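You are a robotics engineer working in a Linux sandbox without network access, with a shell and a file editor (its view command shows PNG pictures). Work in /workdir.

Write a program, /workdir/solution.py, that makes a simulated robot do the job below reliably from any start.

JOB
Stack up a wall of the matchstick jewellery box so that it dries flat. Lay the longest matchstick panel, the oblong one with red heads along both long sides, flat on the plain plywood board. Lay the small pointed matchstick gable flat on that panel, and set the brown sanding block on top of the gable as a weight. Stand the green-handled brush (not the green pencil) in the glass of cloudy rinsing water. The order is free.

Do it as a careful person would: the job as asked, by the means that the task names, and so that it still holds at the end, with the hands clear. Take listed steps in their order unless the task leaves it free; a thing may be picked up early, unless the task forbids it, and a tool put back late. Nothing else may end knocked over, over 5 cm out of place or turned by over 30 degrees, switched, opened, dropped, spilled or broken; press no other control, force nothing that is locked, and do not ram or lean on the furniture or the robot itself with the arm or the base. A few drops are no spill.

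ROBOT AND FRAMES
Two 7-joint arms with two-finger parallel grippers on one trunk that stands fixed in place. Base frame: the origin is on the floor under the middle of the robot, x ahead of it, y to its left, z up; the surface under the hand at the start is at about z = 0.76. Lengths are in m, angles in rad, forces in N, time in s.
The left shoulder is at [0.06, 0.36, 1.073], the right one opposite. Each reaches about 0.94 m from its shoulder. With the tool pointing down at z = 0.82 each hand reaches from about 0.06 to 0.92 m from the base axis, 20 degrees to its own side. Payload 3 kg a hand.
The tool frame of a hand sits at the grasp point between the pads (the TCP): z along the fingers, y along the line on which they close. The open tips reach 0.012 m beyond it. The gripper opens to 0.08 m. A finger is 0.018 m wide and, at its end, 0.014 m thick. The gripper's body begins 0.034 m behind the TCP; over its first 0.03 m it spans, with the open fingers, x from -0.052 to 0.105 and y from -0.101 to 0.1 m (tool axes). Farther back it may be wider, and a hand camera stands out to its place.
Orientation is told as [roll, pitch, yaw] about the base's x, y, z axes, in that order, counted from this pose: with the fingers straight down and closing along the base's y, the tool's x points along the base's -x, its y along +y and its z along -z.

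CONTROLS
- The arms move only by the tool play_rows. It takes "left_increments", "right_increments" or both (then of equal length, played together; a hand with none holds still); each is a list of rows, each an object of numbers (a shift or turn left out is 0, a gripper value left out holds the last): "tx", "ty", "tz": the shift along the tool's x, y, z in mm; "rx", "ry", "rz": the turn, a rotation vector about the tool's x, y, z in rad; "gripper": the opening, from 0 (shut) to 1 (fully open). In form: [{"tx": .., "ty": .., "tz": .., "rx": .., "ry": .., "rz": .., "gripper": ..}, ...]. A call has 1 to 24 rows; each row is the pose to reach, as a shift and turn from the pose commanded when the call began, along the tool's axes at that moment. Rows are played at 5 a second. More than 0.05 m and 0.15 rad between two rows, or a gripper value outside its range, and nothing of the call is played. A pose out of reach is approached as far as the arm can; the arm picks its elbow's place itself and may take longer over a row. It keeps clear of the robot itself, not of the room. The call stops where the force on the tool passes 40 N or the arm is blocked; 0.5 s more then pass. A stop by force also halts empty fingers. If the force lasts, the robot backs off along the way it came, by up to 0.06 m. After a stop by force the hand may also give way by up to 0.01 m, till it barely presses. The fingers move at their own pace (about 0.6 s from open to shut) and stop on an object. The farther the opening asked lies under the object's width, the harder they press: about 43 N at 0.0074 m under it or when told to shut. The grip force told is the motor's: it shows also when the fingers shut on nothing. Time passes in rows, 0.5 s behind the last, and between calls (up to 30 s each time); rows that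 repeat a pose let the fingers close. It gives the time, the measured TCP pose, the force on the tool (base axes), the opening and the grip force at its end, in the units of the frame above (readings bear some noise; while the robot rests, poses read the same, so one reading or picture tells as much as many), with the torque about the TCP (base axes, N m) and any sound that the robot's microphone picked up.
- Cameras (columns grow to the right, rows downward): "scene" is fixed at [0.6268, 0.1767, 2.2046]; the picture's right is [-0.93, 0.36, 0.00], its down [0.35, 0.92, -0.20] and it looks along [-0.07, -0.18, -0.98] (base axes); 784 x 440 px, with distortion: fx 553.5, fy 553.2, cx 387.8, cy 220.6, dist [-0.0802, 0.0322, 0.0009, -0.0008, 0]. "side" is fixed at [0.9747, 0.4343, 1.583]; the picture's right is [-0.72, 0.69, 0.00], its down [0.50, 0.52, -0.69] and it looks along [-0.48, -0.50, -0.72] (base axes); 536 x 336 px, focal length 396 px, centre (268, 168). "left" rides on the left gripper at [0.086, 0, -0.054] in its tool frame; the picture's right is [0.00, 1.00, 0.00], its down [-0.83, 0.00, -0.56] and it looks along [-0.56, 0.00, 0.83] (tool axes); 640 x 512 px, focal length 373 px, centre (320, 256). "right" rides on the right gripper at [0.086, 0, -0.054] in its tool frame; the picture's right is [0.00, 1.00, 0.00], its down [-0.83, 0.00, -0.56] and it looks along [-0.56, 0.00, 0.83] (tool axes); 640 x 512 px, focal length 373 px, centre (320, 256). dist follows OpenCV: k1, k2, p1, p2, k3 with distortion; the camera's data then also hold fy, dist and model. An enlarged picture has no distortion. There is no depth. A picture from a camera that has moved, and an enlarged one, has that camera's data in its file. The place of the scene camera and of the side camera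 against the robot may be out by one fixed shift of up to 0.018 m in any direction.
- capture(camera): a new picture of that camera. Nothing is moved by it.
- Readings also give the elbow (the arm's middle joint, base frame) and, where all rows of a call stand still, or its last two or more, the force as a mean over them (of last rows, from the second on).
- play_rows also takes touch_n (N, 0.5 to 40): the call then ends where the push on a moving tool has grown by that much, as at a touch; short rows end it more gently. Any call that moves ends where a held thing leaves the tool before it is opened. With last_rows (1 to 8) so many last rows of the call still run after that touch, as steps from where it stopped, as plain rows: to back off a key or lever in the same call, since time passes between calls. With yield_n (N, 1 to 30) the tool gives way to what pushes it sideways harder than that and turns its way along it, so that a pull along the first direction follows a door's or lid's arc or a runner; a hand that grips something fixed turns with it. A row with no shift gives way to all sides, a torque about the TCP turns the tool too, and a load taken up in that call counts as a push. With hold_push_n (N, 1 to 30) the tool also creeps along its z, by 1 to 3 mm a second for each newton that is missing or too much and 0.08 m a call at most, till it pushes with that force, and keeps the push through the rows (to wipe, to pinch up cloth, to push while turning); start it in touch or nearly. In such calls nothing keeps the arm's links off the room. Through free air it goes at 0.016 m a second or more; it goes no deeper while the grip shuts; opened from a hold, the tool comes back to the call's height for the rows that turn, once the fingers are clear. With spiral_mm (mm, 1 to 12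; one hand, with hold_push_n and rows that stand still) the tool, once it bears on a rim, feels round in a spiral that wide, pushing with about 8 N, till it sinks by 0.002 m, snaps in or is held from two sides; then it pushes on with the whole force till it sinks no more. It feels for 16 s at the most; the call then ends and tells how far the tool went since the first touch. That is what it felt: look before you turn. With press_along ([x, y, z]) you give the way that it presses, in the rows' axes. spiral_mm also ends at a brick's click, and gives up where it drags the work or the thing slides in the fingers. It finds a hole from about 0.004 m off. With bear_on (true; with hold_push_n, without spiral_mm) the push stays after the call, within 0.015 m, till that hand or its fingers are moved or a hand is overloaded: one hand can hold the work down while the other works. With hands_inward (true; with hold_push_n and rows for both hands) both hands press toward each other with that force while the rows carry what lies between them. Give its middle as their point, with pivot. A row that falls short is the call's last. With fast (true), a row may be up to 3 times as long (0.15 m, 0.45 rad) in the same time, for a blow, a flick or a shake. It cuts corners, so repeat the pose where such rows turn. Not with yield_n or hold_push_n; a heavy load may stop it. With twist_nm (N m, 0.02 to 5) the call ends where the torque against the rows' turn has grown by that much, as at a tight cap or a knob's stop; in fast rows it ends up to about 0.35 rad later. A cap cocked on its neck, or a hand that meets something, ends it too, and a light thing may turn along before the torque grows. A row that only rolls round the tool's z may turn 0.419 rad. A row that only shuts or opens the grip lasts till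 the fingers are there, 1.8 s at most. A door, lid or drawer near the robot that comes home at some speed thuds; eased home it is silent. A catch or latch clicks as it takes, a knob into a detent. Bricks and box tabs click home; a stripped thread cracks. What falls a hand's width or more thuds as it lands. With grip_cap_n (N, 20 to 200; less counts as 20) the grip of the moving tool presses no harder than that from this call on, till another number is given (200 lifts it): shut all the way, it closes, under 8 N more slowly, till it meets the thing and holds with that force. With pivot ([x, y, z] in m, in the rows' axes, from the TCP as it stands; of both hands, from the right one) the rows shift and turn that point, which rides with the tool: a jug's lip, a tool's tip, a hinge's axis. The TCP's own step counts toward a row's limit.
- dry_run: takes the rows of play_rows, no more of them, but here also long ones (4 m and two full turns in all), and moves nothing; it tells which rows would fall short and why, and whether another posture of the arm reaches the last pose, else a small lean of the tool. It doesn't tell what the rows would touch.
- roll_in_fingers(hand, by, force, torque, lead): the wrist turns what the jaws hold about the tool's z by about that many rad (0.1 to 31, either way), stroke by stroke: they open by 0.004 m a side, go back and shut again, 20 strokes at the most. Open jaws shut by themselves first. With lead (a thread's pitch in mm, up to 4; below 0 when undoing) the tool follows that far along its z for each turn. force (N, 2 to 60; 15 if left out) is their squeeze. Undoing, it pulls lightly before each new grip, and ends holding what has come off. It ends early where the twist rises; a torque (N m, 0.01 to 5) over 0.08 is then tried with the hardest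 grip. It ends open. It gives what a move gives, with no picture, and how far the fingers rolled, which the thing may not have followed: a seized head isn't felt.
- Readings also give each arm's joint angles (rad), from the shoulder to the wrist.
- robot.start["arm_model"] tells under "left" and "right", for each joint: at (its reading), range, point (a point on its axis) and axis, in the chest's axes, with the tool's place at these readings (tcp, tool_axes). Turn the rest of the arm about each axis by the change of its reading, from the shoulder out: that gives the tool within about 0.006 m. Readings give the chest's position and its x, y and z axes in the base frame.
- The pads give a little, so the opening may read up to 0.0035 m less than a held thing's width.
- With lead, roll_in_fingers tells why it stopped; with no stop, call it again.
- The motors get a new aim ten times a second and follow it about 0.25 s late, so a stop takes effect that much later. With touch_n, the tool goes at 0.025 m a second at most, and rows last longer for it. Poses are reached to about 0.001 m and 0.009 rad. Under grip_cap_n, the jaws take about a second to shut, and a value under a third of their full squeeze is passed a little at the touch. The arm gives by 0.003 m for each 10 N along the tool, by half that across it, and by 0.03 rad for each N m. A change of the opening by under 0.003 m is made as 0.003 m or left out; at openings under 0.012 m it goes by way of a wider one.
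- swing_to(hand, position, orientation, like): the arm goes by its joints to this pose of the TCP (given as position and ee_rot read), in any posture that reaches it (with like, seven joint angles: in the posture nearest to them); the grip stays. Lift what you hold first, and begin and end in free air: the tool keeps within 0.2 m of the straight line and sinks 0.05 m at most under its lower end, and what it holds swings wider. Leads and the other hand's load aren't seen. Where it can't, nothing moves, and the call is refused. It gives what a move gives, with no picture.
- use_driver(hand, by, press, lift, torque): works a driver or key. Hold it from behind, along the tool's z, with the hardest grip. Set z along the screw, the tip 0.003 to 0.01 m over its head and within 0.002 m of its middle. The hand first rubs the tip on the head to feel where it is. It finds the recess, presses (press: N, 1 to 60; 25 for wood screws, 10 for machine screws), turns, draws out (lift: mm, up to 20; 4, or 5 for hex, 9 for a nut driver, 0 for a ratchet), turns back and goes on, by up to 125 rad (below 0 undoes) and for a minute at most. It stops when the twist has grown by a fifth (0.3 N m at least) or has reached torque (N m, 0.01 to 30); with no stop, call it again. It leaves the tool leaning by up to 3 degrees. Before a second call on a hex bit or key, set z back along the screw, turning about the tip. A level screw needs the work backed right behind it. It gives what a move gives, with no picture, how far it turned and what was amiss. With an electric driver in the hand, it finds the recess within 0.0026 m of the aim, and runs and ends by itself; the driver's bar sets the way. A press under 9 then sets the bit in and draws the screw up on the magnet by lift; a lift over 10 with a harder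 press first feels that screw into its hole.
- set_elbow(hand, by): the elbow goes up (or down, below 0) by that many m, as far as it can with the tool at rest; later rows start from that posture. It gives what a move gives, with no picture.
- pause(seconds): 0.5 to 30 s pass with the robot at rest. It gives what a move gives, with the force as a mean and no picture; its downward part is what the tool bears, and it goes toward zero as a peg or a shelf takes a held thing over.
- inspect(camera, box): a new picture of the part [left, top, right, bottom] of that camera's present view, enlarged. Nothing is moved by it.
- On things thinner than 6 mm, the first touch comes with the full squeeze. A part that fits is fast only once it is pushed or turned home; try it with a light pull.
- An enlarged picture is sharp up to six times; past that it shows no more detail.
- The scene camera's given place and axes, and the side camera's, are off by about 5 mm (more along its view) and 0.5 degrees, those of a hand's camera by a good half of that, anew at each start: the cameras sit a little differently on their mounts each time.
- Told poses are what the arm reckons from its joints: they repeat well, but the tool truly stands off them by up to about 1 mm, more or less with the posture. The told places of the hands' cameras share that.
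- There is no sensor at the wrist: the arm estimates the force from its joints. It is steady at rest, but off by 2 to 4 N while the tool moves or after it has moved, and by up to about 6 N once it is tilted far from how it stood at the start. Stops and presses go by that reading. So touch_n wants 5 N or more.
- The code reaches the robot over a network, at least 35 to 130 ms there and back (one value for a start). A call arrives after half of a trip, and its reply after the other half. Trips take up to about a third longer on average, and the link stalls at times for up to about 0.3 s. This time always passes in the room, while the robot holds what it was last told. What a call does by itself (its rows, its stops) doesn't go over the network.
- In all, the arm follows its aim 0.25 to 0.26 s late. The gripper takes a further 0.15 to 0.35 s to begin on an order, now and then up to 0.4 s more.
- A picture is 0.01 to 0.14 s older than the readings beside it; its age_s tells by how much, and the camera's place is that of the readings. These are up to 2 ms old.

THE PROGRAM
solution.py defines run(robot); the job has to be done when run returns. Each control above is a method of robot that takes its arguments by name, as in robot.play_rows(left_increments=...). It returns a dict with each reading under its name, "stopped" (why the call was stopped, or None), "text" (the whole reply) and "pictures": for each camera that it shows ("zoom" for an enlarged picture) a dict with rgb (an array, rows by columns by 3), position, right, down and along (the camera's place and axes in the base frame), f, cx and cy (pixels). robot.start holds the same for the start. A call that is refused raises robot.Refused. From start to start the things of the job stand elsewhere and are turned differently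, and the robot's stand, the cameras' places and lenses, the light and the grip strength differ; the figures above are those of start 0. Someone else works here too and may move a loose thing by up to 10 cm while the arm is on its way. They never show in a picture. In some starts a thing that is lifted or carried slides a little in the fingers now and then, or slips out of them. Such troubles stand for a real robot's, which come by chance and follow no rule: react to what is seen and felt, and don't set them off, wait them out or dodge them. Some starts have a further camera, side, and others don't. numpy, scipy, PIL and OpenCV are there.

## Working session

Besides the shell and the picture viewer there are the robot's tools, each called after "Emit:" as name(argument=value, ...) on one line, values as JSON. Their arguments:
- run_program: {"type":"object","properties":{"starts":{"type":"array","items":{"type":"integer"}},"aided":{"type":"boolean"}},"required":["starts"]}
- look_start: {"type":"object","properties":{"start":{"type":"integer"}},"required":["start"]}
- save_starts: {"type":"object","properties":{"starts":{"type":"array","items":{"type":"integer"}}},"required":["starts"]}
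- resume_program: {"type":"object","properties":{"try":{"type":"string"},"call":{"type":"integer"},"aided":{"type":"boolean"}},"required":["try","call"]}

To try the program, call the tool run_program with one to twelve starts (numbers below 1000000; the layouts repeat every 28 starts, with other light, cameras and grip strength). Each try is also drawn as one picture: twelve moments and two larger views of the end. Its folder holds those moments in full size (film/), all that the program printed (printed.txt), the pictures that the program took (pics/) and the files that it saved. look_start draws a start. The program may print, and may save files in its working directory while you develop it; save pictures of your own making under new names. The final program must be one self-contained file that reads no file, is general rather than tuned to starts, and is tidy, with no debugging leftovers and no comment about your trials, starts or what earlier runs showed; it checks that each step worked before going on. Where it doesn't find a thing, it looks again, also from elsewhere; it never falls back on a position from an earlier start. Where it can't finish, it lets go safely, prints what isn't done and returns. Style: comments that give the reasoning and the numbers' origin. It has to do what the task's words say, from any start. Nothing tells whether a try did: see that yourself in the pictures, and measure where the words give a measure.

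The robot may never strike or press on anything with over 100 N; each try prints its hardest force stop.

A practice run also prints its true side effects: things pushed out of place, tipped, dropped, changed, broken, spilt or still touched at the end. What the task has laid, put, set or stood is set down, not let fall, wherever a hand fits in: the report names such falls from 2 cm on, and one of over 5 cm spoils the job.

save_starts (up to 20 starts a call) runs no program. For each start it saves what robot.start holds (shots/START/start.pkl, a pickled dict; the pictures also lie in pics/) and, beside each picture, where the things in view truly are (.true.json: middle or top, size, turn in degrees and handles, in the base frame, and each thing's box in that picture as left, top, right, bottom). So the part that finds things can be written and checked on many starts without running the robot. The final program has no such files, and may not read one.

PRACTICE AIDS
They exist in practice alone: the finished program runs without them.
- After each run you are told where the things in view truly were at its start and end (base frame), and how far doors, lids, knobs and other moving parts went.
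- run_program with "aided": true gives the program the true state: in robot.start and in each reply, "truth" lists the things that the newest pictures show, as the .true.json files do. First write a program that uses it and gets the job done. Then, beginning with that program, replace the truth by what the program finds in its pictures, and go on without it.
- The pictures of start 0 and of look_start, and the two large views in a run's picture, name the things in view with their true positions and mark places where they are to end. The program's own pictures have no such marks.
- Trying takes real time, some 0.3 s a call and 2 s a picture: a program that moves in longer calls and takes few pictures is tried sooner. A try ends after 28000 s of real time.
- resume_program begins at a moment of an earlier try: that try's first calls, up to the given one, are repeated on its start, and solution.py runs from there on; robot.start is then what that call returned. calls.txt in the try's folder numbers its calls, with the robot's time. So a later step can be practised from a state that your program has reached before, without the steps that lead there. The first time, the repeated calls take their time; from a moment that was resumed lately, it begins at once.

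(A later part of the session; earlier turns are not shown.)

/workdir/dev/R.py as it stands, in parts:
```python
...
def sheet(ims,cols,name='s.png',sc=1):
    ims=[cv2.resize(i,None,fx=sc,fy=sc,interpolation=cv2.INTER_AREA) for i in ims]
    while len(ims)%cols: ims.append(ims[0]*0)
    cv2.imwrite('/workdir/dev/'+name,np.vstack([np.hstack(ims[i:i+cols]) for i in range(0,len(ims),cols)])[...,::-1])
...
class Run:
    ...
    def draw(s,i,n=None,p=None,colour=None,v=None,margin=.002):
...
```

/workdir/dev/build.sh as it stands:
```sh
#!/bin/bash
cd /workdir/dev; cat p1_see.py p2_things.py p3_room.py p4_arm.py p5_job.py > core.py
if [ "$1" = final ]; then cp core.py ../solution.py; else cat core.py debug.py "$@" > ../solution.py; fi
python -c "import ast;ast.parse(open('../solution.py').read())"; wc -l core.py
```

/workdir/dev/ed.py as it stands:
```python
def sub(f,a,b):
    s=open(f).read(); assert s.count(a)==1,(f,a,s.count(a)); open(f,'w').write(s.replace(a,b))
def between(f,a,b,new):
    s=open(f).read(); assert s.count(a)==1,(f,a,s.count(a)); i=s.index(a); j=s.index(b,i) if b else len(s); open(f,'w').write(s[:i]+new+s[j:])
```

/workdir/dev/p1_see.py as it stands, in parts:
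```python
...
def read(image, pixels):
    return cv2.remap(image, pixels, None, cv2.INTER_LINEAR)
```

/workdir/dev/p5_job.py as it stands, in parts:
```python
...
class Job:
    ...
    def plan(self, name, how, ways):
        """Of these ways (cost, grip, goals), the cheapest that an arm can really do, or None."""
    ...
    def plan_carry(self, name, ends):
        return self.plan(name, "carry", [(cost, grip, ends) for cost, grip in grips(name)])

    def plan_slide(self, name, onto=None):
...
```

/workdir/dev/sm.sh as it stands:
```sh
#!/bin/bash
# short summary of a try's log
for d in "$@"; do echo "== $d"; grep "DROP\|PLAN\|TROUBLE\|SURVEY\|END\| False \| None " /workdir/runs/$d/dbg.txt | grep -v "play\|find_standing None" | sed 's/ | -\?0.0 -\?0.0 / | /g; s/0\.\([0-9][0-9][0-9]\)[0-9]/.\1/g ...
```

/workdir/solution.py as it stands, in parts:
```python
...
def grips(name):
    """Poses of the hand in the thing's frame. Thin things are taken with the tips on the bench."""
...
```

Emit:
run_program(starts=[47,48,49,50,51,52], aided=true)

```text
start 47: the program ran to its end; ended at 662 s after 338 calls; force stops 0; side effects: none; picture: runs/029_start47/film.png
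truly, at the start (base frame, m): long matchstick panel middle [0.748, 0.149, 0.763], turned -37.0 degrees; plywood base middle [0.481, -0.078, 0.762], turned -13.0 degrees; matchstick gable middle [0.79, -0.104, 0.762], turned 89.0 degrees; sanding block middle [0.483, 0.178, 0.775], turned 128.0 degrees; glue brush middle [0.695, -0.219, 0.764], turned 3.0 degrees; water glass top [0.444, -0.209, 0.769], turned -71.0 degrees; match middle [0.63, 0.34, 0.761], turned -71.0 degrees; match middle [0.616, 0.351, 0.761], turned -66.0 degrees; match middle [0.656, 0.324, 0.761], turned -43.0 degrees; match middle [0.626, 0.356, 0.764], turned 33.0 degrees; match middle [0.636, 0.369, 0.761], turned 113.0 degrees; match middle [0.636, 0.373, 0.764], turned 7.0 degrees; match middle [0.674, 0.34, 0.761], turned 106.0 degrees; match middle [0.687, 0.324, 0.761], turned -114.0 degrees; match middle [0.678, 0.347, 0.764], turned 84.0 degrees; rinsing glass middle [0.444, -0.209, 0.803], turned -71.0 degrees
truly, at the end (base frame, m): long matchstick panel middle [0.484, -0.079, 0.767], turned 161.0 degrees; plywood base middle [0.482, -0.079, 0.762], turned -13.0 degrees; matchstick gable middle [0.481, -0.076, 0.771], turned 154.0 degrees; sanding block middle [0.484, -0.08, 0.787], turned 77.0 degrees; glue brush middle [0.416, -0.214, 0.846], turned 4.0 degrees; water glass top [0.444, -0.209, 0.769], turned -70.0 degrees; spray bottle trigger middle [0.776, -0.607, 0.985], turned to -0.0 degrees (shut 0.0, open 20.0); matchbox middle [0.635, 0.58, 0.767], turned -96.0 degrees; green matchbox tray middle [0.635, 0.58, 0.764], slid to 0.0 (shut 0.0, open 0.04); matchbox middle [0.645, 0.495, 0.767], turned 8.0 degrees; blue matchbox tray middle [0.645, 0.495, 0.764],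 slid to 0.0 (shut 0.0, open 0.04); sponge middle [0.665, -0.625, 0.776]; match middle [0.616, 0.426, 0.761], turned -88.0 degrees; match middle [0.635, 0.424, 0.764], turned 65.0 degrees
truly, parts that move: spray bottle trigger turns from 0 (shut) to 20 (open) degrees: -0 at the start, -0 to -0 on the way, -0 at the end; green matchbox tray slides from 0 (shut) to 40 (open) mm: 0 at the start, 0 to 0 on the way, 0 at the end; blue matchbox tray slides from 0 (shut) to 40 (open) mm: 0 at the start, 0 to 0 on the way, 0 at the end; desk fan vanes turns from 0 (shut) to 180 (open) degrees: 0 at the start, 0 to 0 on the way, 0 at the end; tweezer leg turns from 0 (shut) to 4 (open) degrees: -0 at the start, -0 to -0 on the way, -0 at the end; dial turns from 0 (shut) to 355 (open) degrees: 0 at the start, 0 to 0 on the way, 0 at the end; lamp switch turns from -8 (shut) to 8 (open) degrees: 8 at the start, 8 to 8 on the way, 8 at the end
Trying again: dropped on purpose.
The panel has been moved.
Trying again: the right arm was stopped: stopped in row 13 (right hand): the held thing left the tool; the commanded pose is now the measured one.
Trying again: the right arm was stopped: stopped in row 7 (right hand): the held thing left the tool; the commanded pose is now the measured one.
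Trying again: dropped on purpose.
All done.

start 48: the program ran to its end; ended at 1074 s after 574 calls; force stops 0; side effects: none; picture: runs/029_start48/film.png
truly, at the start (base frame, m): long matchstick panel middle [0.704, 0.078, 0.763], turned -33.0 degrees; plywood base middle [0.449, -0.292, 0.762], turned 100.0 degrees; matchstick gable middle [0.813, -0.173, 0.762], turned -177.0 degrees; sanding block middle [0.482, 0.311, 0.775], turned -169.0 degrees; glue brush middle [0.715, -0.222, 0.764], turned -112.0 degrees; water glass top [0.446, -0.492, 0.769], turned -24.0 degrees; rinsing glass middle [0.446, -0.492, 0.803], turned -24.0 degrees; tweezers middle [0.732, 0.263, 0.764], turned 93.0 degrees; card strip middle [0.701, -0.018, 0.76], its own corners [[0.665, -0.004, 0.76], [0.67, -0.041, 0.76], [0.737, -0.033, 0.76], [0.733, 0.004, 0.76]], 100% lying open; tweezer leg middle [0.736, 0.251, 0.763], turned to -0.0 degrees (shut 0.0, open 4.0); match middle [0.687, 0.274, 0.761], turned -114.0 degrees; match middle [0.656, 0.274, 0.761], turned -43.0 degrees; match middle [0.674, 0.29, 0.761], turned 106.0 degrees; match middle [0.678, 0.297, 0.764], turned 84.0 degrees; paint brush middle [0.696, -0.393, 0.765], turned 7.0 degrees; match middle [0.63, 0.29, 0.761], turned -71.0 degrees
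truly, at the end (base frame, m): long matchstick panel middle [0.448, -0.288, 0.767], turned -87.0 degrees; plywood base middle [0.449, -0.292, 0.762], turned 100.0 degrees; matchstick gable middle [0.449, -0.288, 0.771], turned 175.0 degrees; sanding block middle [0.452, -0.289, 0.787], turned -82.0 degrees; glue brush middle [0.418, -0.492, 0.846], turned 0.0 degrees; water glass top [0.446, -0.492, 0.769], turned -24.0 degrees; rinsing glass middle [0.446, -0.492, 0.803], turned -24.0 degrees; spray bottle trigger middle [0.776, -0.657, 0.985], turned to -0.0 degrees (shut 0.0, open 20.0); matchbox middle [0.635, 0.53, 0.767], turned -96.0 degrees; green matchbox tray middle [0.635, 0.53, 0.764], slid to 0.0 (shut 0.0, open 0.04); matchbox middle [0.64, 0.615, 0.767], turned -87.0 degrees; purple matchbox tray middle [0.64, 0.615, 0.764], slid to 0.0 (shut 0.0, open 0.04); matchbox middle [0.645, 0.445, 0.767], turned 8.0 degrees; sponge middle [0.665, -0.675, 0.776]; blue matchbox tray middle [0.645, 0.445, 0.764], slid to 0.0 (shut 0.0, open 0.04)
truly, parts that move: tweezer leg turns from 0 (shut) to 4 (open) degrees: -0 at the start, -0 to -0 on the way, -0 at the end; spray bottle trigger turns from 0 (shut) to 20 (open) degrees: -0 at the start, -0 to -0 on the way, -0 at the end; green matchbox tray slides from 0 (shut) to 40 (open) mm: 0 at the start, 0 to 0 on the way, 0 at the end; purple matchbox tray slides from 0 (shut) to 40 (open) mm: 0 at the start, 0 to 0 on the way, 0 at the end; desk fan vanes turns from 0 (shut) to 180 (open) degrees: 0 at the start, 0 to 0 on the way, 0 at the end; blue matchbox tray slides from 0 (shut) to 40 (open) mm: 0 at the start, 0 to 0 on the way, 0 at the end; press wheel turns from 0 (shut) to 1440 (open) degrees: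 0 at the start, 0 to 0 on the way, 0 at the end; lamp switch turns from -8 (shut) to 8 (open) degrees: 8 at the start, 8 to 8 on the way, 8 at the end
Trying again: dropped on purpose.
Trying again: the right arm was stopped: stopped in row 6 (right hand): the held thing left the tool; the commanded pose is now the measured one.
Trying again: the right arm was stopped: stopped in row 5 (right hand): the held thing left the tool; the commanded pose is now the measured one.
Trying again: the gable does not lie still.
Trying again: the jaws have not closed on the gable as they should.
Trying again: a finger has come down on something beside the brush.
Trying again: a finger has come down on something beside the brush.
Trying again: a finger has come down on something beside the brush.
Trying again: a finger has come down on something beside the brush.
Trying again: the left arm was stopped: stopped in row 14 (left hand): the held thing left the tool; the commanded pose is now the measured one.
All done.

start 49: the program ran to its end; ended at 788 s after 365 calls; force stops 0; side effects: none; picture: runs/029_start49/film.png
truly, at the start (base frame, m): long matchstick panel middle [0.745, 0.076, 0.763], turned 21.0 degrees; plywood base middle [0.496, -0.073, 0.762], turned -134.0 degrees; matchstick gable middle [0.769, -0.207, 0.762], turned -94.0 degrees; sanding block middle [0.484, 0.215, 0.775], turned -74.0 degrees; glue brush middle [0.695, -0.269, 0.764], turned 3.0 degrees; water glass top [0.486, -0.393, 0.769], turned -41.0 degrees; rinsing glass middle [0.486, -0.393, 0.803], turned -41.0 degrees; match middle [0.656, 0.274, 0.761], turned -43.0 degrees; match middle [0.63, 0.29, 0.761], turned -71.0 degrees; match middle [0.616, 0.301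, 0.761], turned -66.0 degrees; match middle [0.626, 0.306, 0.764], turned 33.0 degrees; tweezers middle [0.732, 0.263, 0.764], turned 93.0 degrees; match middle [0.687, 0.274, 0.761], turned -114.0 degrees; card strip middle [0.701, -0.018, 0.76], its own corners [[0.665, -0.004, 0.76], [0.67, -0.041, 0.76], [0.737, -0.033, 0.76], [0.733, 0.004, 0.76]], 100% lying open; match middle [0.674, 0.29, 0.761], turned 106.0 degrees; match middle [0.678, 0.297, 0.764], turned 84.0 degrees
truly, at the end (base frame, m): long matchstick panel middle [0.497, -0.073, 0.767], turned 41.0 degrees; plywood base middle [0.496, -0.073, 0.762], turned -134.0 degrees; matchstick gable middle [0.49, -0.077, 0.771], turned -55.0 degrees; sanding block middle [0.489, -0.074, 0.787], turned -133.0 degrees; glue brush middle [0.458, -0.395, 0.846], turned 2.0 degrees; water glass top [0.486, -0.393, 0.769], turned -41.0 degrees; rinsing glass middle [0.486, -0.393, 0.803], turned -41.0 degrees; matchbox middle [0.635, 0.53, 0.767], turned -96.0 degrees; green matchbox tray middle [0.635, 0.53, 0.764], slid to 0.0 (shut 0.0, open 0.04); matchbox middle [0.64, 0.615, 0.767], turned -87.0 degrees; purple matchbox tray middle [0.64, 0.615, 0.764], slid to 0.0 (shut 0.0, open 0.04); matchbox middle [0.645, 0.445, 0.767], turned 8.0 degrees; sponge middle [0.665, -0.675, 0.776]; blue matchbox tray middle [0.645, 0.445, 0.764], slid to 0.0 (shut 0.0, open 0.04)
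truly, parts that move: tweezer leg turns from 0 (shut) to 4 (open) degrees: -0 at the start, -0 to -0 on the way, -0 at the end; green matchbox tray slides from 0 (shut) to 40 (open) mm: 0 at the start, 0 to 0 on the way, 0 at the end; purple matchbox tray slides from 0 (shut) to 40 (open) mm: 0 at the start, 0 to 0 on the way, 0 at the end; spray bottle trigger turns from 0 (shut) to 20 (open) degrees: -0 at the start, -0 to -0 on the way, -0 at the end; desk fan vanes turns from 0 (shut) to 180 (open) degrees: 0 at the start, 0 to 0 on the way, 0 at the end; blue matchbox tray slides from 0 (shut) to 40 (open) mm: 0 at the start, 0 to 0 on the way, 0 at the end; press wheel turns from 0 (shut) to 1440 (open) degrees: 0 at the start, 0 to 0 on the way, 0 at the end; lamp switch turns from -8 (shut) to 8 (open) degrees: 8 at the start, 8 to 8 on the way, 8 at the end
Trying again: dropped on purpose.
Trying again: dropped on purpose.
Trying again: dropped on purpose.
All done.

start 50: the program ran to its end; ended at 859 s after 446 calls; force stops 0; side effects: none; picture: runs/029_start50/film.png
truly, at the start (base frame, m): long matchstick panel middle [0.678, -0.068, 0.763], turned -126.0 degrees; plywood base middle [0.458, -0.142, 0.762], turned 26.0 degrees; matchstick gable middle [0.805, 0.107, 0.762], turned 36.0 degrees; sanding block middle [0.426, 0.351, 0.775], turned -130.0 degrees; glue brush middle [0.695, -0.269, 0.764], turned 3.0 degrees; water glass top [0.488, -0.289, 0.769], turned -26.0 degrees; rinsing glass middle [0.488, -0.289, 0.803], turned -26.0 degrees; varnish brush middle [0.702, -0.344, 0.766], turned -4.0 degrees; paint brush middle [0.696, -0.393, 0.765], turned 7.0 degrees; match middle [0.616, 0.301, 0.761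], turned -66.0 degrees; match middle [0.63, 0.29, 0.761], turned -71.0 degrees; match middle [0.626, 0.306, 0.764], turned 33.0 degrees; match middle [0.656, 0.274, 0.761], turned -43.0 degrees; match middle [0.636, 0.323, 0.764], turned 7.0 degrees; glue dish middle [0.855, -0.305, 0.773], turned -90.0 degrees; match middle [0.636, 0.319, 0.761], turned 113.0 degrees
truly, at the end (base frame, m): long matchstick panel middle [0.457, -0.141, 0.767], turned -160.0 degrees; plywood base middle [0.459, -0.142, 0.762], turned 26.0 degrees; matchstick gable middle [0.459, -0.14, 0.771], turned 133.0 degrees; sanding block middle [0.46, -0.145, 0.787], turned -124.0 degrees; glue brush middle [0.46, -0.289, 0.846], turned -1.0 degrees; water glass top [0.488, -0.289, 0.769], turned -26.0 degrees; spray bottle trigger middle [0.776, -0.657, 0.985], turned to -0.0 degrees (shut 0.0, open 20.0); matchbox middle [0.635, 0.53, 0.767], turned -96.0 degrees; green matchbox tray middle [0.635, 0.53, 0.764], slid to 0.0 (shut 0.0, open 0.04); matchbox middle [0.645, 0.445, 0.767], turned 8.0 degrees; sponge middle [0.665, -0.675, 0.776]; blue matchbox tray middle [0.645, 0.445, 0.764], slid to 0.0 (shut 0.0, open 0.04)
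truly, parts that move: spray bottle trigger turns from 0 (shut) to 20 (open) degrees: -0 at the start, -0 to -0 on the way, -0 at the end; green matchbox tray slides from 0 (shut) to 40 (open) mm: 0 at the start, 0 to 0 on the way, 0 at the end; blue matchbox tray slides from 0 (shut) to 40 (open) mm: 0 at the start, 0 to 0 on the way, 0 at the end; desk fan vanes turns from 0 (shut) to 180 (open) degrees: 0 at the start, 0 to 0 on the way, 0 at the end; press wheel turns from 0 (shut) to 1440 (open) degrees: 0 at the start, 0 to 0 on the way, 0 at the end; tweezer leg turns from 0 (shut) to 4 (open) degrees: -0 at the start, -0 to -0 on the way, -0 at the end; lamp switch turns from -8 (shut) to 8 (open) degrees: 8 at the start, 8 to 8 on the way, 8 at the end
Trying again: dropped on purpose.
Trying again: a finger has come down on something beside the panel.
Trying again: a finger has come down on something beside the panel.
Trying again: dropped on purpose.
Trying again: dropped on purpose.
All done.

start 51: the program ran to its end; ended at 910 s after 449 calls; force stops 0; side effects: none; picture: runs/029_start51/film.png
truly, at the start (base frame, m): long matchstick panel middle [0.694, -0.019, 0.763], turned 14.0 degrees; plywood base middle [0.409, -0.05, 0.762], turned -38.0 degrees; matchstick gable middle [0.794, 0.12, 0.762], turned 165.0 degrees; sanding block middle [0.359, 0.398, 0.775], turned 95.0 degrees; glue brush middle [0.557, -0.235, 0.764], turned -173.0 degrees; varnish brush middle [0.652, -0.294, 0.766], turned -4.0 degrees; paint brush middle [0.646, -0.343, 0.765], turned 7.0 degrees; match middle [0.606, 0.324, 0.761], turned -43.0 degrees; match middle [0.58, 0.34, 0.761], turned -71.0 degrees; card strip middle [0.651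, 0.032, 0.76], its own corners [[0.615, 0.047, 0.76], [0.619, 0.01, 0.76], [0.687, 0.017, 0.76], [0.683, 0.054, 0.76]], 100% lying open; match middle [0.566, 0.351, 0.761], turned -66.0 degrees; tweezers middle [0.682, 0.313, 0.764], turned 93.0 degrees; match middle [0.637, 0.324, 0.761], turned -114.0 degrees; match middle [0.576, 0.356, 0.764], turned 33.0 degrees; match middle [0.624, 0.339, 0.761], turned 106.0 degrees; match middle [0.628, 0.347, 0.764], turned 84.0 degrees
truly, at the end (base frame, m): long matchstick panel middle [0.41, -0.048, 0.767], turned 136.0 degrees; plywood base middle [0.409, -0.05, 0.762], turned -38.0 degrees; matchstick gable middle [0.408, -0.045, 0.771], turned -141.0 degrees; sanding block middle [0.411, -0.042, 0.787], turned 141.0 degrees; glue brush middle [0.341, -0.349, 0.846], turned -2.0 degrees; water glass top [0.369, -0.352, 0.769], turned 66.0 degrees; spray bottle trigger middle [0.726, -0.607, 0.985], turned to -0.0 degrees (shut 0.0, open 20.0); matchbox middle [0.585, 0.58, 0.767], turned -96.0 degrees; green matchbox tray middle [0.585, 0.58, 0.764], slid to 0.0 (shut 0.0, open 0.04); sponge middle [0.615, -0.625, 0.776]; matchbox middle [0.595, 0.495, 0.767], turned 8.0 degrees; blue matchbox tray middle [0.595, 0.495, 0.764], slid to 0.0 (shut 0.0, open 0.04); matchbox middle [0.59, 0.665, 0.767], turned -87.0 degrees; rinsing glass middle [0.369, -0.352, 0.803], turned 66.0 degrees; purple matchbox tray middle [0.59, 0.665, 0.764], slid to 0.0 (shut 0.0, open 0.04); match middle [0.566, 0.426, 0.761], turned -88.0 degrees
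truly, parts that move: tweezer leg turns from 0 (shut) to 4 (open) degrees: -0 at the start, -0 to -0 on the way, -0 at the end; spray bottle trigger turns from 0 (shut) to 20 (open) degrees: -0 at the start, -0 to -0 on the way, -0 at the end; green matchbox tray slides from 0 (shut) to 40 (open) mm: 0 at the start, 0 to 0 on the way, 0 at the end; purple matchbox tray slides from 0 (shut) to 40 (open) mm: 0 at the start, 0 to 0 on the way, 0 at the end; desk fan vanes turns from 0 (shut) to 180 (open) degrees: 0 at the start, 0 to 0 on the way, 0 at the end; blue matchbox tray slides from 0 (shut) to 40 (open) mm: 0 at the start, 0 to 0 on the way, 0 at the end; press wheel turns from 0 (shut) to 1440 (open) degrees: 0 at the start, 0 to 0 on the way, 0 at the end; lamp switch turns from -8 (shut) to 8 (open) degrees: 8 at the start, 8 to 8 on the way, 8 at the end
Trying again: dropped on purpose.
The panel has been moved.
Trying again: dropped on purpose.
Trying again: dropped on purpose.
All done.

start 52: the program ran to its end; ended at 839 s after 413 calls; force stops 0; side effects: none; picture: runs/029_start52/film.png
truly, at the start (base frame, m): long matchstick panel middle [0.568, 0.093, 0.763], turned -111.0 degrees; plywood base middle [0.394, -0.033, 0.762], turned -160.0 degrees; matchstick gable middle [0.668, -0.1, 0.762], turned -124.0 degrees; sanding block middle [0.338, 0.156, 0.775], turned -8.0 degrees; glue brush middle [0.656, -0.248, 0.764], turned 23.0 degrees; water glass top [0.366, -0.301, 0.769], turned -145.0 degrees; match middle [0.606, 0.274, 0.761], turned -43.0 degrees; match middle [0.58, 0.29, 0.761], turned -71.0 degrees; match middle [0.566, 0.301, 0.761], turned -66.0 degrees; match middle [0.576, 0.306, 0.764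], turned 33.0 degrees; match middle [0.637, 0.274, 0.761], turned -114.0 degrees; match middle [0.624, 0.289, 0.761], turned 106.0 degrees; rinsing glass middle [0.366, -0.301, 0.803], turned -145.0 degrees; match middle [0.628, 0.297, 0.764], turned 84.0 degrees; match middle [0.586, 0.318, 0.761], turned 113.0 degrees; match middle [0.586, 0.323, 0.764], turned 7.0 degrees
truly, at the end (base frame, m): long matchstick panel middle [0.393, -0.032, 0.767], turned -166.0 degrees; plywood base middle [0.394, -0.033, 0.762], turned -160.0 degrees; matchstick gable middle [0.39, -0.033, 0.771], turned -83.0 degrees; sanding block middle [0.392, -0.029, 0.787], turned -161.0 degrees; glue brush middle [0.337, -0.301, 0.847], turned 2.0 degrees; water glass top [0.366, -0.301, 0.769], turned -145.0 degrees; spray bottle trigger middle [0.726, -0.657, 0.985], turned to -0.0 degrees (shut 0.0, open 20.0); matchbox middle [0.585, 0.53, 0.767], turned -96.0 degrees; green matchbox tray middle [0.585, 0.53, 0.764], slid to 0.0 (shut 0.0, open 0.04); matchbox middle [0.59, 0.615, 0.767], turned -87.0 degrees; purple matchbox tray middle [0.59, 0.615, 0.764], slid to 0.0 (shut 0.0, open 0.04); sponge middle [0.615, -0.675, 0.776]; matchbox middle [0.595, 0.445, 0.767], turned 8.0 degrees; blue matchbox tray middle [0.595, 0.445, 0.764], slid to 0.0 (shut 0.0, open 0.04); spray bottle middle [0.75, -0.685, 0.895], turned -50.0 degrees; match middle [0.566, 0.376, 0.761], turned -88.0 degrees
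truly, parts that move: spray bottle trigger turns from 0 (shut) to 20 (open) degrees: -0 at the start, -0 to -0 on the way, -0 at the end; green matchbox tray slides from 0 (shut) to 40 (open) mm: 0 at the start, 0 to 0 on the way, 0 at the end; purple matchbox tray slides from 0 (shut) to 40 (open) mm: 0 at the start, 0 to 0 on the way, 0 at the end; blue matchbox tray slides from 0 (shut) to 40 (open) mm: 0 at the start, 0 to 0 on the way, 0 at the end; desk fan vanes turns from 0 (shut) to 180 (open) degrees: 0 at the start, 0 to 0 on the way, 0 at the end; press wheel turns from 0 (shut) to 1440 (open) degrees: 0 at the start, 0 to 0 on the way, 0 at the end; tweezer leg turns from 0 (shut) to 4 (open) degrees: -0 at the start, -0 to -0 on the way, -0 at the end
Trying again: dropped on purpose.
Trying again: dropped on purpose.
Trying again: the brush is not where it should be.
Trying again: the right arm was stopped: stopped in row 6 (right hand): the held thing left the tool; the commanded pose is now the measured one.
Trying again: the right arm was stopped: stopped in row 9 (right hand): the held thing left the tool; the commanded pose is now the measured one.
All done.
```

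```bash
cd /workdir/dev && ./sm.sh 029_start48 | cut -c1-135; grep -h "DROP?" ../runs/029*/dbg.txt | awk '{printf "%s/%s ",$5,$6}'; echo; grep -n -B9 "TROUBLE a finger has come down on something beside the brush" ../runs/029_start48/dbg.txt | grep -v "SURVEY\|PLAN" | cut -c1-200 | head -22
```

```text
== 029_start48
   0.0 SURVEY
  60.1 PLAN panel carry 0.15 left grip [.020 .000 .012 | 180.0] goal [.448 -.291 .764 | 99.6]
  79.4 DROP panel [.152 -.022 .004 | -1.5]
  91.2 TROUBLE dropped on purpose []
 104.0 SURVEY
 150.8 PLAN panel carry 0.31 right grip [-.020 .000 .012 | 0.0] goal [.448 -.291 .764 | 99.6]
 204.8 DROP? plywood shows 0.0 0.0
 204.8 PLAN gable carry 1.18 right grip [.000 .007 .012 | 0.0] goal [.453 -.286 .769 | 98.8]
 227.1 DROP gable [-.035 -.073 .009 | 1.3]
 231.1 TROUBLE the right arm was stopped: stopped in row 6 (right hand): the held thing left the tool; the commanded pose is now the me
 244.2 SURVEY
 288.4 PLAN gable carry 1.28 right grip [.000 .007 .013 | 0.0 4.6 0.0] goal [.453 -.286 .769 | 98.8]
 313.4 TROUBLE the right arm was stopped: stopped in row 5 (right hand): the held thing left the tool; the commanded pose is now the me
 326.1 SURVEY
 371.0 PLAN gable carry 1.64 right grip [.000 .007 .013 | 0.0 -4.6 0.0] goal [.453 -.286 .769 | 98.8]
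 386.4   check gable False [.728 -.182 .760 | 100.8] d [-4.  -2.   0.   0.   0.  -0.4] [0.64 0.33 0.84] [0.9  0.8  0.62] true [0.726, -
 388.0   check gable False [.727 -.179 .760 | 99.0] d [ 4.  -3.6  0.   0.   0.   6.3] [0.93 0.32 0.93] [0.95 0.78 0.62] true [0.726, -0
 389.5 TROUBLE the gable does not lie still []
 401.6 SURVEY
 446.2 PLAN gable carry 2.36 right grip [.000 .007 .012 | 180.0] goal [.445 -.287 .769 | -81.2]
 469.0 TROUBLE the jaws have not closed on the gable as they should []
 480.3 SURVEY
 521.9 PLAN gable carry 7.32 right grip [.000 .007 .012 | 0.0] goal [.453 -.286 .769 | 98.8]
 521.9 PLAN gable push None
 521.9 PLAN gable drag None
 521.9 PLAN brush carry 6.29 right grip [-.050 .000 .013 | 0.0 8.6 0.0] goal [.418 -.491 .856 | 0.0 62.0 0.0]
 539.8 TROUBLE a finger has come down on something beside the brush []
 549.7 SURVEY
 589.7 PLAN gable carry 7.39 right grip [.000 .007 .012 | 0.0] goal [.453 -.286 .769 | 98.8]
 589.7 PLAN gable push None
 589.7 PLAN gable drag None
 589.7 PLAN brush carry 6.63 right grip [-.050 .000 .014 | 0.0 17.2 0.0] goal [.418 -.491 .856 | 0.0 62.0 0.0]
 607.5 TROUBLE a finger has come down on something beside the brush []
 617.2 SURVEY
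 656.8 PLAN gable carry 7.07 right grip [.000 .007 .012 | 0.0] goal [.453 -.286 .769 | 98.8]
 656.8 PLAN gable push None
 656.8 PLAN gable drag None
 656.8 PLAN brush carry 6.91 right grip [-.060 .000 .014 | 0.0 17.2 0.0] goal [.418 -.491 .856 | 0.0 62.0 0.0]
 674.6 TROUBLE a finger has come down on something beside the brush []
 684.5 SURVEY
 724.7 PLAN gable carry 7.63 right grip [.000 .007 .012 | 0.0] goal [.453 -.286 .769 | 98.8]
 724.7 PLAN gable push None
 724.7 PLAN gable drag None
 724.7 PLAN brush carry 7.29 right grip [-.060 .000 .013 | 0.0 8.6 0.0] goal [.418 -.491 .856 | 0.0 62.0 0.0]
 742.4 TROUBLE a finger has come down on something beside the brush []
 752.3 SURVEY
 792.0 PLAN gable carry 7.37 right grip [.000 .007 .012 | 0.0] goal [.453 -.286 .769 | 98.8]
 792.0 PLAN gable push None
 792.0 PLAN gable drag None
 792.0 PLAN brush carry 7.58 right grip [-.040 .000 .013 | 0.0 8.6 0.0] goal [.417 -.491 .856 | 0.0 62.0 0.0]
 839.0 PLAN block carry 1.24 left grip [.020 .000 .020 | 0.0 -8.6 180.0] goal [.451 -.289 .772 | 96.9]
 863.8 DROP block [.019 -.096 .012 | 23.8]
 870.1 TROUBLE the left arm was stopped: stopped in row 14 (left hand): the held thing left the tool; the commanded pose is now the mea
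 885.0 SURVEY
 924.7 PLAN block carry 0.24 right grip [.000 .000 .020 | 0.0] goal [.451 -.289 .772 | 96.9]
 975.0 PLAN brush carry 2.24 right grip [-.050 .000 .012 | 0.0] goal [.417 -.491 .856 | 0.0 62.0 0.0]
1038.1 SURVEY
1073.8 END cpu 84
0.0/0.0 0.0/0.0 0.0/0.0 0.0/0.0 0.0/0.0 0.0/0.0 
214- 529.6   picture 78 right [0.7121 -0.1688 0.8930 | -0.1 8.6 -71.0] J [-0.1  0.7  0.5  1.7 -0.2  0.9  1.6]
215- 529.6   check brush True [0.7281 -0.2172 0.7600 | 0.0 0.0 -70.2] d [ 1.  -1.5  0.   0.   0.   0.5] [0.99 1.   0.98] [1. 1. 1.] true [0.729, -0.218, 0.764] yaw -71 tilt 1
216- 534.5   picture 79 right [0.7116 -0.1712 0.7950 | -0.1 8.6 -70.5] J [-0.1  0.8  0.4  1.6 -0.2  0.7  1.6]
217- 534.5   check brush True [0.7277 -0.2168 0.7600 | 0.0 0.0 -70.6] d [-0.5 -0.3  0.   0.   0.  -0.5] [0.93 1.  ] [0.94 0.33] true [0.729, -0.218, 0.764] yaw -71 tilt 1
218- 538.5   play right [0.7114 -0.1693 0.7814 | -0.1 8.6 -70.5] op 0.0202 0.1 [0.8, -0.3, 0.8] {'touch_n': 5} stopped in row 9 (ri
219- 539.8   play right [0.7120 -0.1692 0.7812 | 0.0 8.5 -70.4] op 0.0202 0.1 [0.8, -0.8, 1.0] {'touch_n': 5} stopped in row 3 (ri
220: 539.8 TROUBLE a finger has come down on something beside the brush []
--
244- 597.4   picture 89 right [0.7126 -0.1681 0.8939 | -0.1 17.3 -71.0] J [-0.2  0.7  0.5  1.6  0.   0.9  1.4]
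245- 597.4   check brush True [0.7275 -0.2179 0.7600 | 0.0 0.0 -70.3] d [ 2.  -2.   0.   0.   0.   0.8] [0.99 1.   1.  ] [1. 1. 1.] true [0.728, -0.218, 0.764] yaw -71 tilt 1
246- 602.3   picture 90 right [0.7106 -0.1712 0.7957 | 0.3 17.1 -70.4] J [-0.1  0.8  0.4  1.6 -0.   0.7  1.4]
247- 602.3   check brush True [0.7275 -0.2179 0.7600 | 0.0 0.0 -70.3] d [ 0.  0.  0.  0.  0. -0.] [0.96 1.  ] [0.81 0.33] true [0.728, -0.218, 0.764] yaw -71 tilt 1
248- 606.2   play right [0.7112 -0.1704 0.7821 | -0.1 16.9 -70.2] op 0.0204 0.1 [-0.3, -1.7, 2.4] {'touch_n': 5} stopped in row 10 (r
249- 607.5   play right [0.7115 -0.1704 0.7820 | -0.1 16.9 -70.2] op 0.0204 0.0 [-0.1, -1.7, 2.3] {'touch_n': 5} stopped in row 3 (ri
250: 607.5 TROUBLE a finger has come down on something beside the brush []
--
274- 664.4   picture 100 right [0.7097 -0.1583 0.8949 | -0.0 16.9 -71.4] J [-0.2  0.7  0.5  1.7  0.   0.9  1.5]
275- 664.4   check brush True [0.7274 -0.2180 0.7600 | 0.0 0.0 -70.5] d [ 2.  -2.5  0.   0.   0.   0.6] [0.99 1.   0.96] [1. 1. 1.] true [0.728, -0.218, 0.764] yaw -71 tilt 1
276- 669.3   picture 101 right [0.7067 -0.1615 0.7951 | 0.2 17.4 -70.4] J [-0.1  0.8  0.4  1.6 -0.   0.7  1.4]
277- 669.3   check brush True [0.7275 -0.2185 0.7600 | 0.0 0.0 -70.6] d [ 0.5  0.   0.   0.   0.  -0.2] [0.96 1.  ] [0.69 0.33] true [0.728, -0.218, 0.764] yaw -71 tilt 1
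278- 673.3   play right [0.7086 -0.1617 0.7818 | 0.2 17.4 -70.4] op 0.0198 0.1 [-0.2, 0.8, 1.9] {'touch_n': 5} stopped in row 10 (r
279- 674.6   play right [0.7087 -0.1615 0.7818 | 0.2 17.3 -70.4] op 0.0198 0.0 [0.0, 1.0, 1.9] {'touch_n': 5} stopped in row 3 (ri
```

```bash
cd /workdir/dev && awk '$1>371 && $1<481' ../runs/029_start48/dbg.txt | grep -v "1\.1[45]\|check \(glass\|block\|panel\|board\)\|PLAN" | sed 's/J \[.*//' | cut -c1-200 | head -24;  awk '$1>792 && $1<840' ../runs/029_start48/dbg.txt | grep "gable\|play" | cut -c1-200 | head; cat > t36.py <<'EOF'
exec(open('R.py').read())
r=Run('029_start48')
ks=[i for i,e in enumerate(r.P) if e['pose'][2,3]<.9 and 55<i<79]
print(ks)
sheet([r.draw(k) for k in (ks[0],ks[1],ks[-3],78)],2,sc=.8)
EOF
python t36.py
```

```text
 380.0   picture 53 right [0.7237 -0.1884 0.8932 | -0.2 -4.5 96.7] 
 380.0   check gable True [0.7278 -0.1887 0.7600 | 0.0 0.0 97.6] d [-0.7  3.5  0.   0.   0.   1.2] [0.89 0.79 0.8 ] [0.86 0.8  0.75] true [0.726, -0.191, 0.769] yaw 99 tilt 14
 385.1   picture 54 right [0.7204 -0.1895 0.7904 | 0.3 -4.5 97.2] 
 385.1   check gable True [0.7253 -0.1787 0.7600 | 0.0 0.0 101.2] d [10.2  1.1  0.   0.   0.   3.5] [0.8  0.49 0.88] [1.   0.8  0.62] true [0.726, -0.191, 0.769] yaw 99 tilt 14
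 386.4   picture 55 right [0.7189 -0.1802 0.7906 | -0.2 -4.4 101.3] 
 386.4   check gable False [0.7281 -0.1823 0.7600 | 0.0 0.0 100.8] d [-4.  -2.   0.   0.   0.  -0.4] [0.64 0.33 0.84] [0.9  0.8  0.62] true [0.726, -0.191, 0.769] yaw 99 tilt 14
 386.4   find gable 0 [0.7240 -0.1834 0.7600 | 0.0 0.0 92.7] true [0.726, -0.191, 0.769] yaw 99 tilt 14
 388.0   picture 56 right [0.7161 -0.1837 0.7894 | 0.2 -5.0 93.0] 
 388.0   check gable False [0.7273 -0.1793 0.7600 | 0.0 0.0 99.0] d [ 4.  -3.6  0.   0.   0.   6.3] [0.93 0.32 0.93] [0.95 0.78 0.62] true [0.726, -0.191, 0.769] yaw 99 tilt 14
 388.0   find gable 0.004 [0.7270 -0.1872 0.7640 | 0.0 0.0 91.6] true [0.726, -0.191, 0.769] yaw 99 tilt 14
 388.0   find gable 0 [0.7270 -0.1872 0.7640 | 0.0 0.0 91.6] true [0.726, -0.191, 0.769] yaw 99 tilt 14
 389.5 TROUBLE the gable does not lie still []
 391.5   play right [0.7195 -0.1869 0.7943 | 0.1 -4.5 91.5] op 0.0660 0.0 [-0.1, 0.4, -0.6] {} None
 401.6 SURVEY
 431.8   find_standing None true [0.714, -0.222, 0.764] yaw -112 tilt 0
 431.8   find brush 0 [0.7151 -0.2206 0.7600 | 0.0 0.0 -112.2] true [0.714, -0.222, 0.764] yaw -112 tilt 0
 431.8   find gable 0 [0.7315 -0.1878 0.7600 | 0.0 0.0 96.1] true [0.726, -0.191, 0.769] yaw 99 tilt 14
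 442.8   picture 65 right [0.4654 -0.4916 0.9794 | 0.1 17.2 -0.2] 
 446.2   undone ['gable', 'block', 'brush'] clutter 102359 [array([-0.   ,  0.003,  0.003]), array([ 0.   ,  0.003, -0.001])]
 454.5   picture 66 right [0.7243 -0.1886 0.8925 | 0.2 0.2 -84.0] 
 454.5   check gable True [0.7278 -0.1972 0.7600 | 0.0 0.0 103.1] d [-9.   4.6  0.   0.   0.   7.1] [0.99 0.93 0.89] [0.81 0.8  0.75] true [0.726, -0.191, 0.769] yaw 99 tilt 14
 459.6   picture 67 right [0.7204 -0.1988 0.7890 | 0.0 0.2 -76.9] 
 459.6   check gable True [0.7302 -0.2025 0.7600 | 0.0 0.0 109.8] d [-5.7 -1.2  0.   0.   0.   6.7] [0.98 0.68 0.46] [0.67 0.8  0.75] true [0.726, -0.191, 0.769] yaw 99 tilt 14
 461.2   picture 68 right [0.7238 -0.2051 0.7899 | -0.2 -0.2 -70.2] 
 799.9   check gable True [0.7286 -0.1469 0.7600 | 0.0 0.0 60.0] d [ 0.2  2.8  0.   0.   0.  -0. ] [ 0.99 -0.    0.92] [0.9 0.  1. ] true [0.727, -0.145, 0.765] yaw 60 tilt 6
 804.9   check gable True [0.7285 -0.1480 0.7600 | 0.0 0.0 59.6] d [-1.  -0.5  0.   0.   0.  -0.4] [0.98 0.   0.99] [0.9 0.  1. ] true [0.727, -0.145, 0.765] yaw 60 tilt 6
 809.1   play right [0.7220 -0.1449 0.7718 | -0.1 0.2 59.7] op 0.0655 0.1 [0.6, -1.2, 0.5] {'touch_n': 5} stopped in row 11 (r
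 812.3   play right [0.7220 -0.1448 0.7719 | -0.1 0.2 59.3] op 0.0497 20.3 [0.5, -0.9, 0.2] {'grip_cap_n': 20} None
 812.3   check gable True [0.7305 -0.1465 0.7600 | 0.0 0.0 62.0] d [ 2.3 -0.9  0.   0.   0.   2.4] [0.71 0.   0.98] [0.9  0.   0.12] true [0.727, -0.145, 0.765] yaw 60 tilt 5
 812.3   grip [-0.0025 0.0083 0.0119 | -0.1 0.2 -2.7] HELD gable mid [ 2. -4. -7.] yaw 1 tilt 5 op 0.0497
 818.9    HELD gable mid [ 1. -4. -7.] yaw 1 tilt 5 op 0.0497
 823.4   play right [0.4456 -0.2890 0.7817 | -0.3 0.6 96.2] op 0.0497 19.7 [0.1, 0.1, -0.3] {'touch_n': 5} stopped in row 6 (ri
 825.8   play right [0.4456 -0.2890 0.7817 | -0.2 0.6 96.2] op 0.0657 0.0 [0.2, -0.2, -0.6] {} None
 827.8   check gable True [0.4511 -0.2896 0.7690 | 0.0 0.0 96.9] d [-3.   2.5  0.   0.   0.  -2. ] [0.95 0.95] [1. 1.] true [0.449, -0.288, 0.771] yaw 97 tilt 0
[56, 66, 67, 68, 78]
```

View /workdir/dev/s.png

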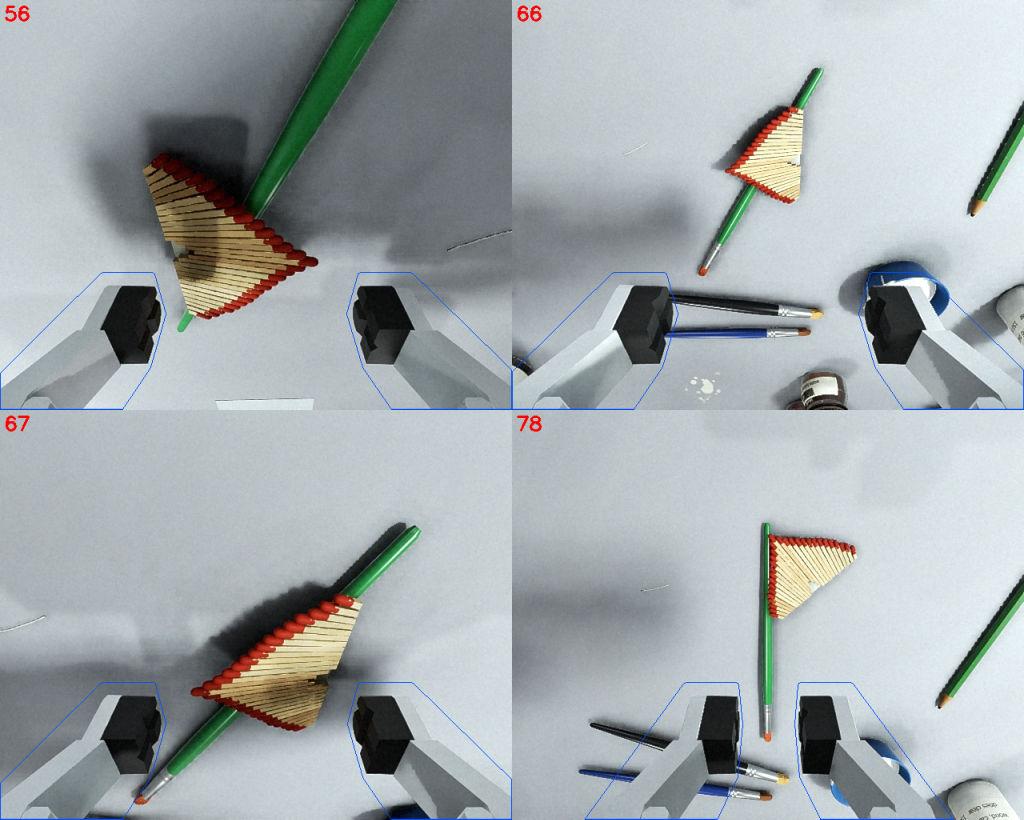

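```bash
cd /workdir/dev && python - <<'EOF'
from ed import sub
sub('p5_job.py','''        return self.plan(name, "carry", [(cost, grip, ends) for cost, grip in grips(name)])
''','''        doubt = 2 * self.misses[name]  # after a miss, sliding it or taking something else first gains favour
        return self.plan(name, "carry", [(cost + doubt, grip, ends) for cost, grip in grips(name)])
''')
EOF
./build.sh final && awk 'length>114 {print FNR": "length": "$0}' ../solution.py; grep -n -i "truth\|pickle\|open(\|debug\|trial\|start [0-9]\|\bruns\? \b" ../solution.py; md5sum ../solution.py
```

```text
1342 core.py
18:# pitch and yaw read zero: z runs up to the wrist, the jaws close along y, the camera is at -x.
188:        # Matchsticks in shade have cork's colour, but their grain runs one way only: the weaker
592:    To "push", the fingertips start 12 mm behind it; to "drag", they press on its middle. Aslant,
8a6dc2240e6bf8f3e8ae6f7f5cab29a4  ../solution.py
```

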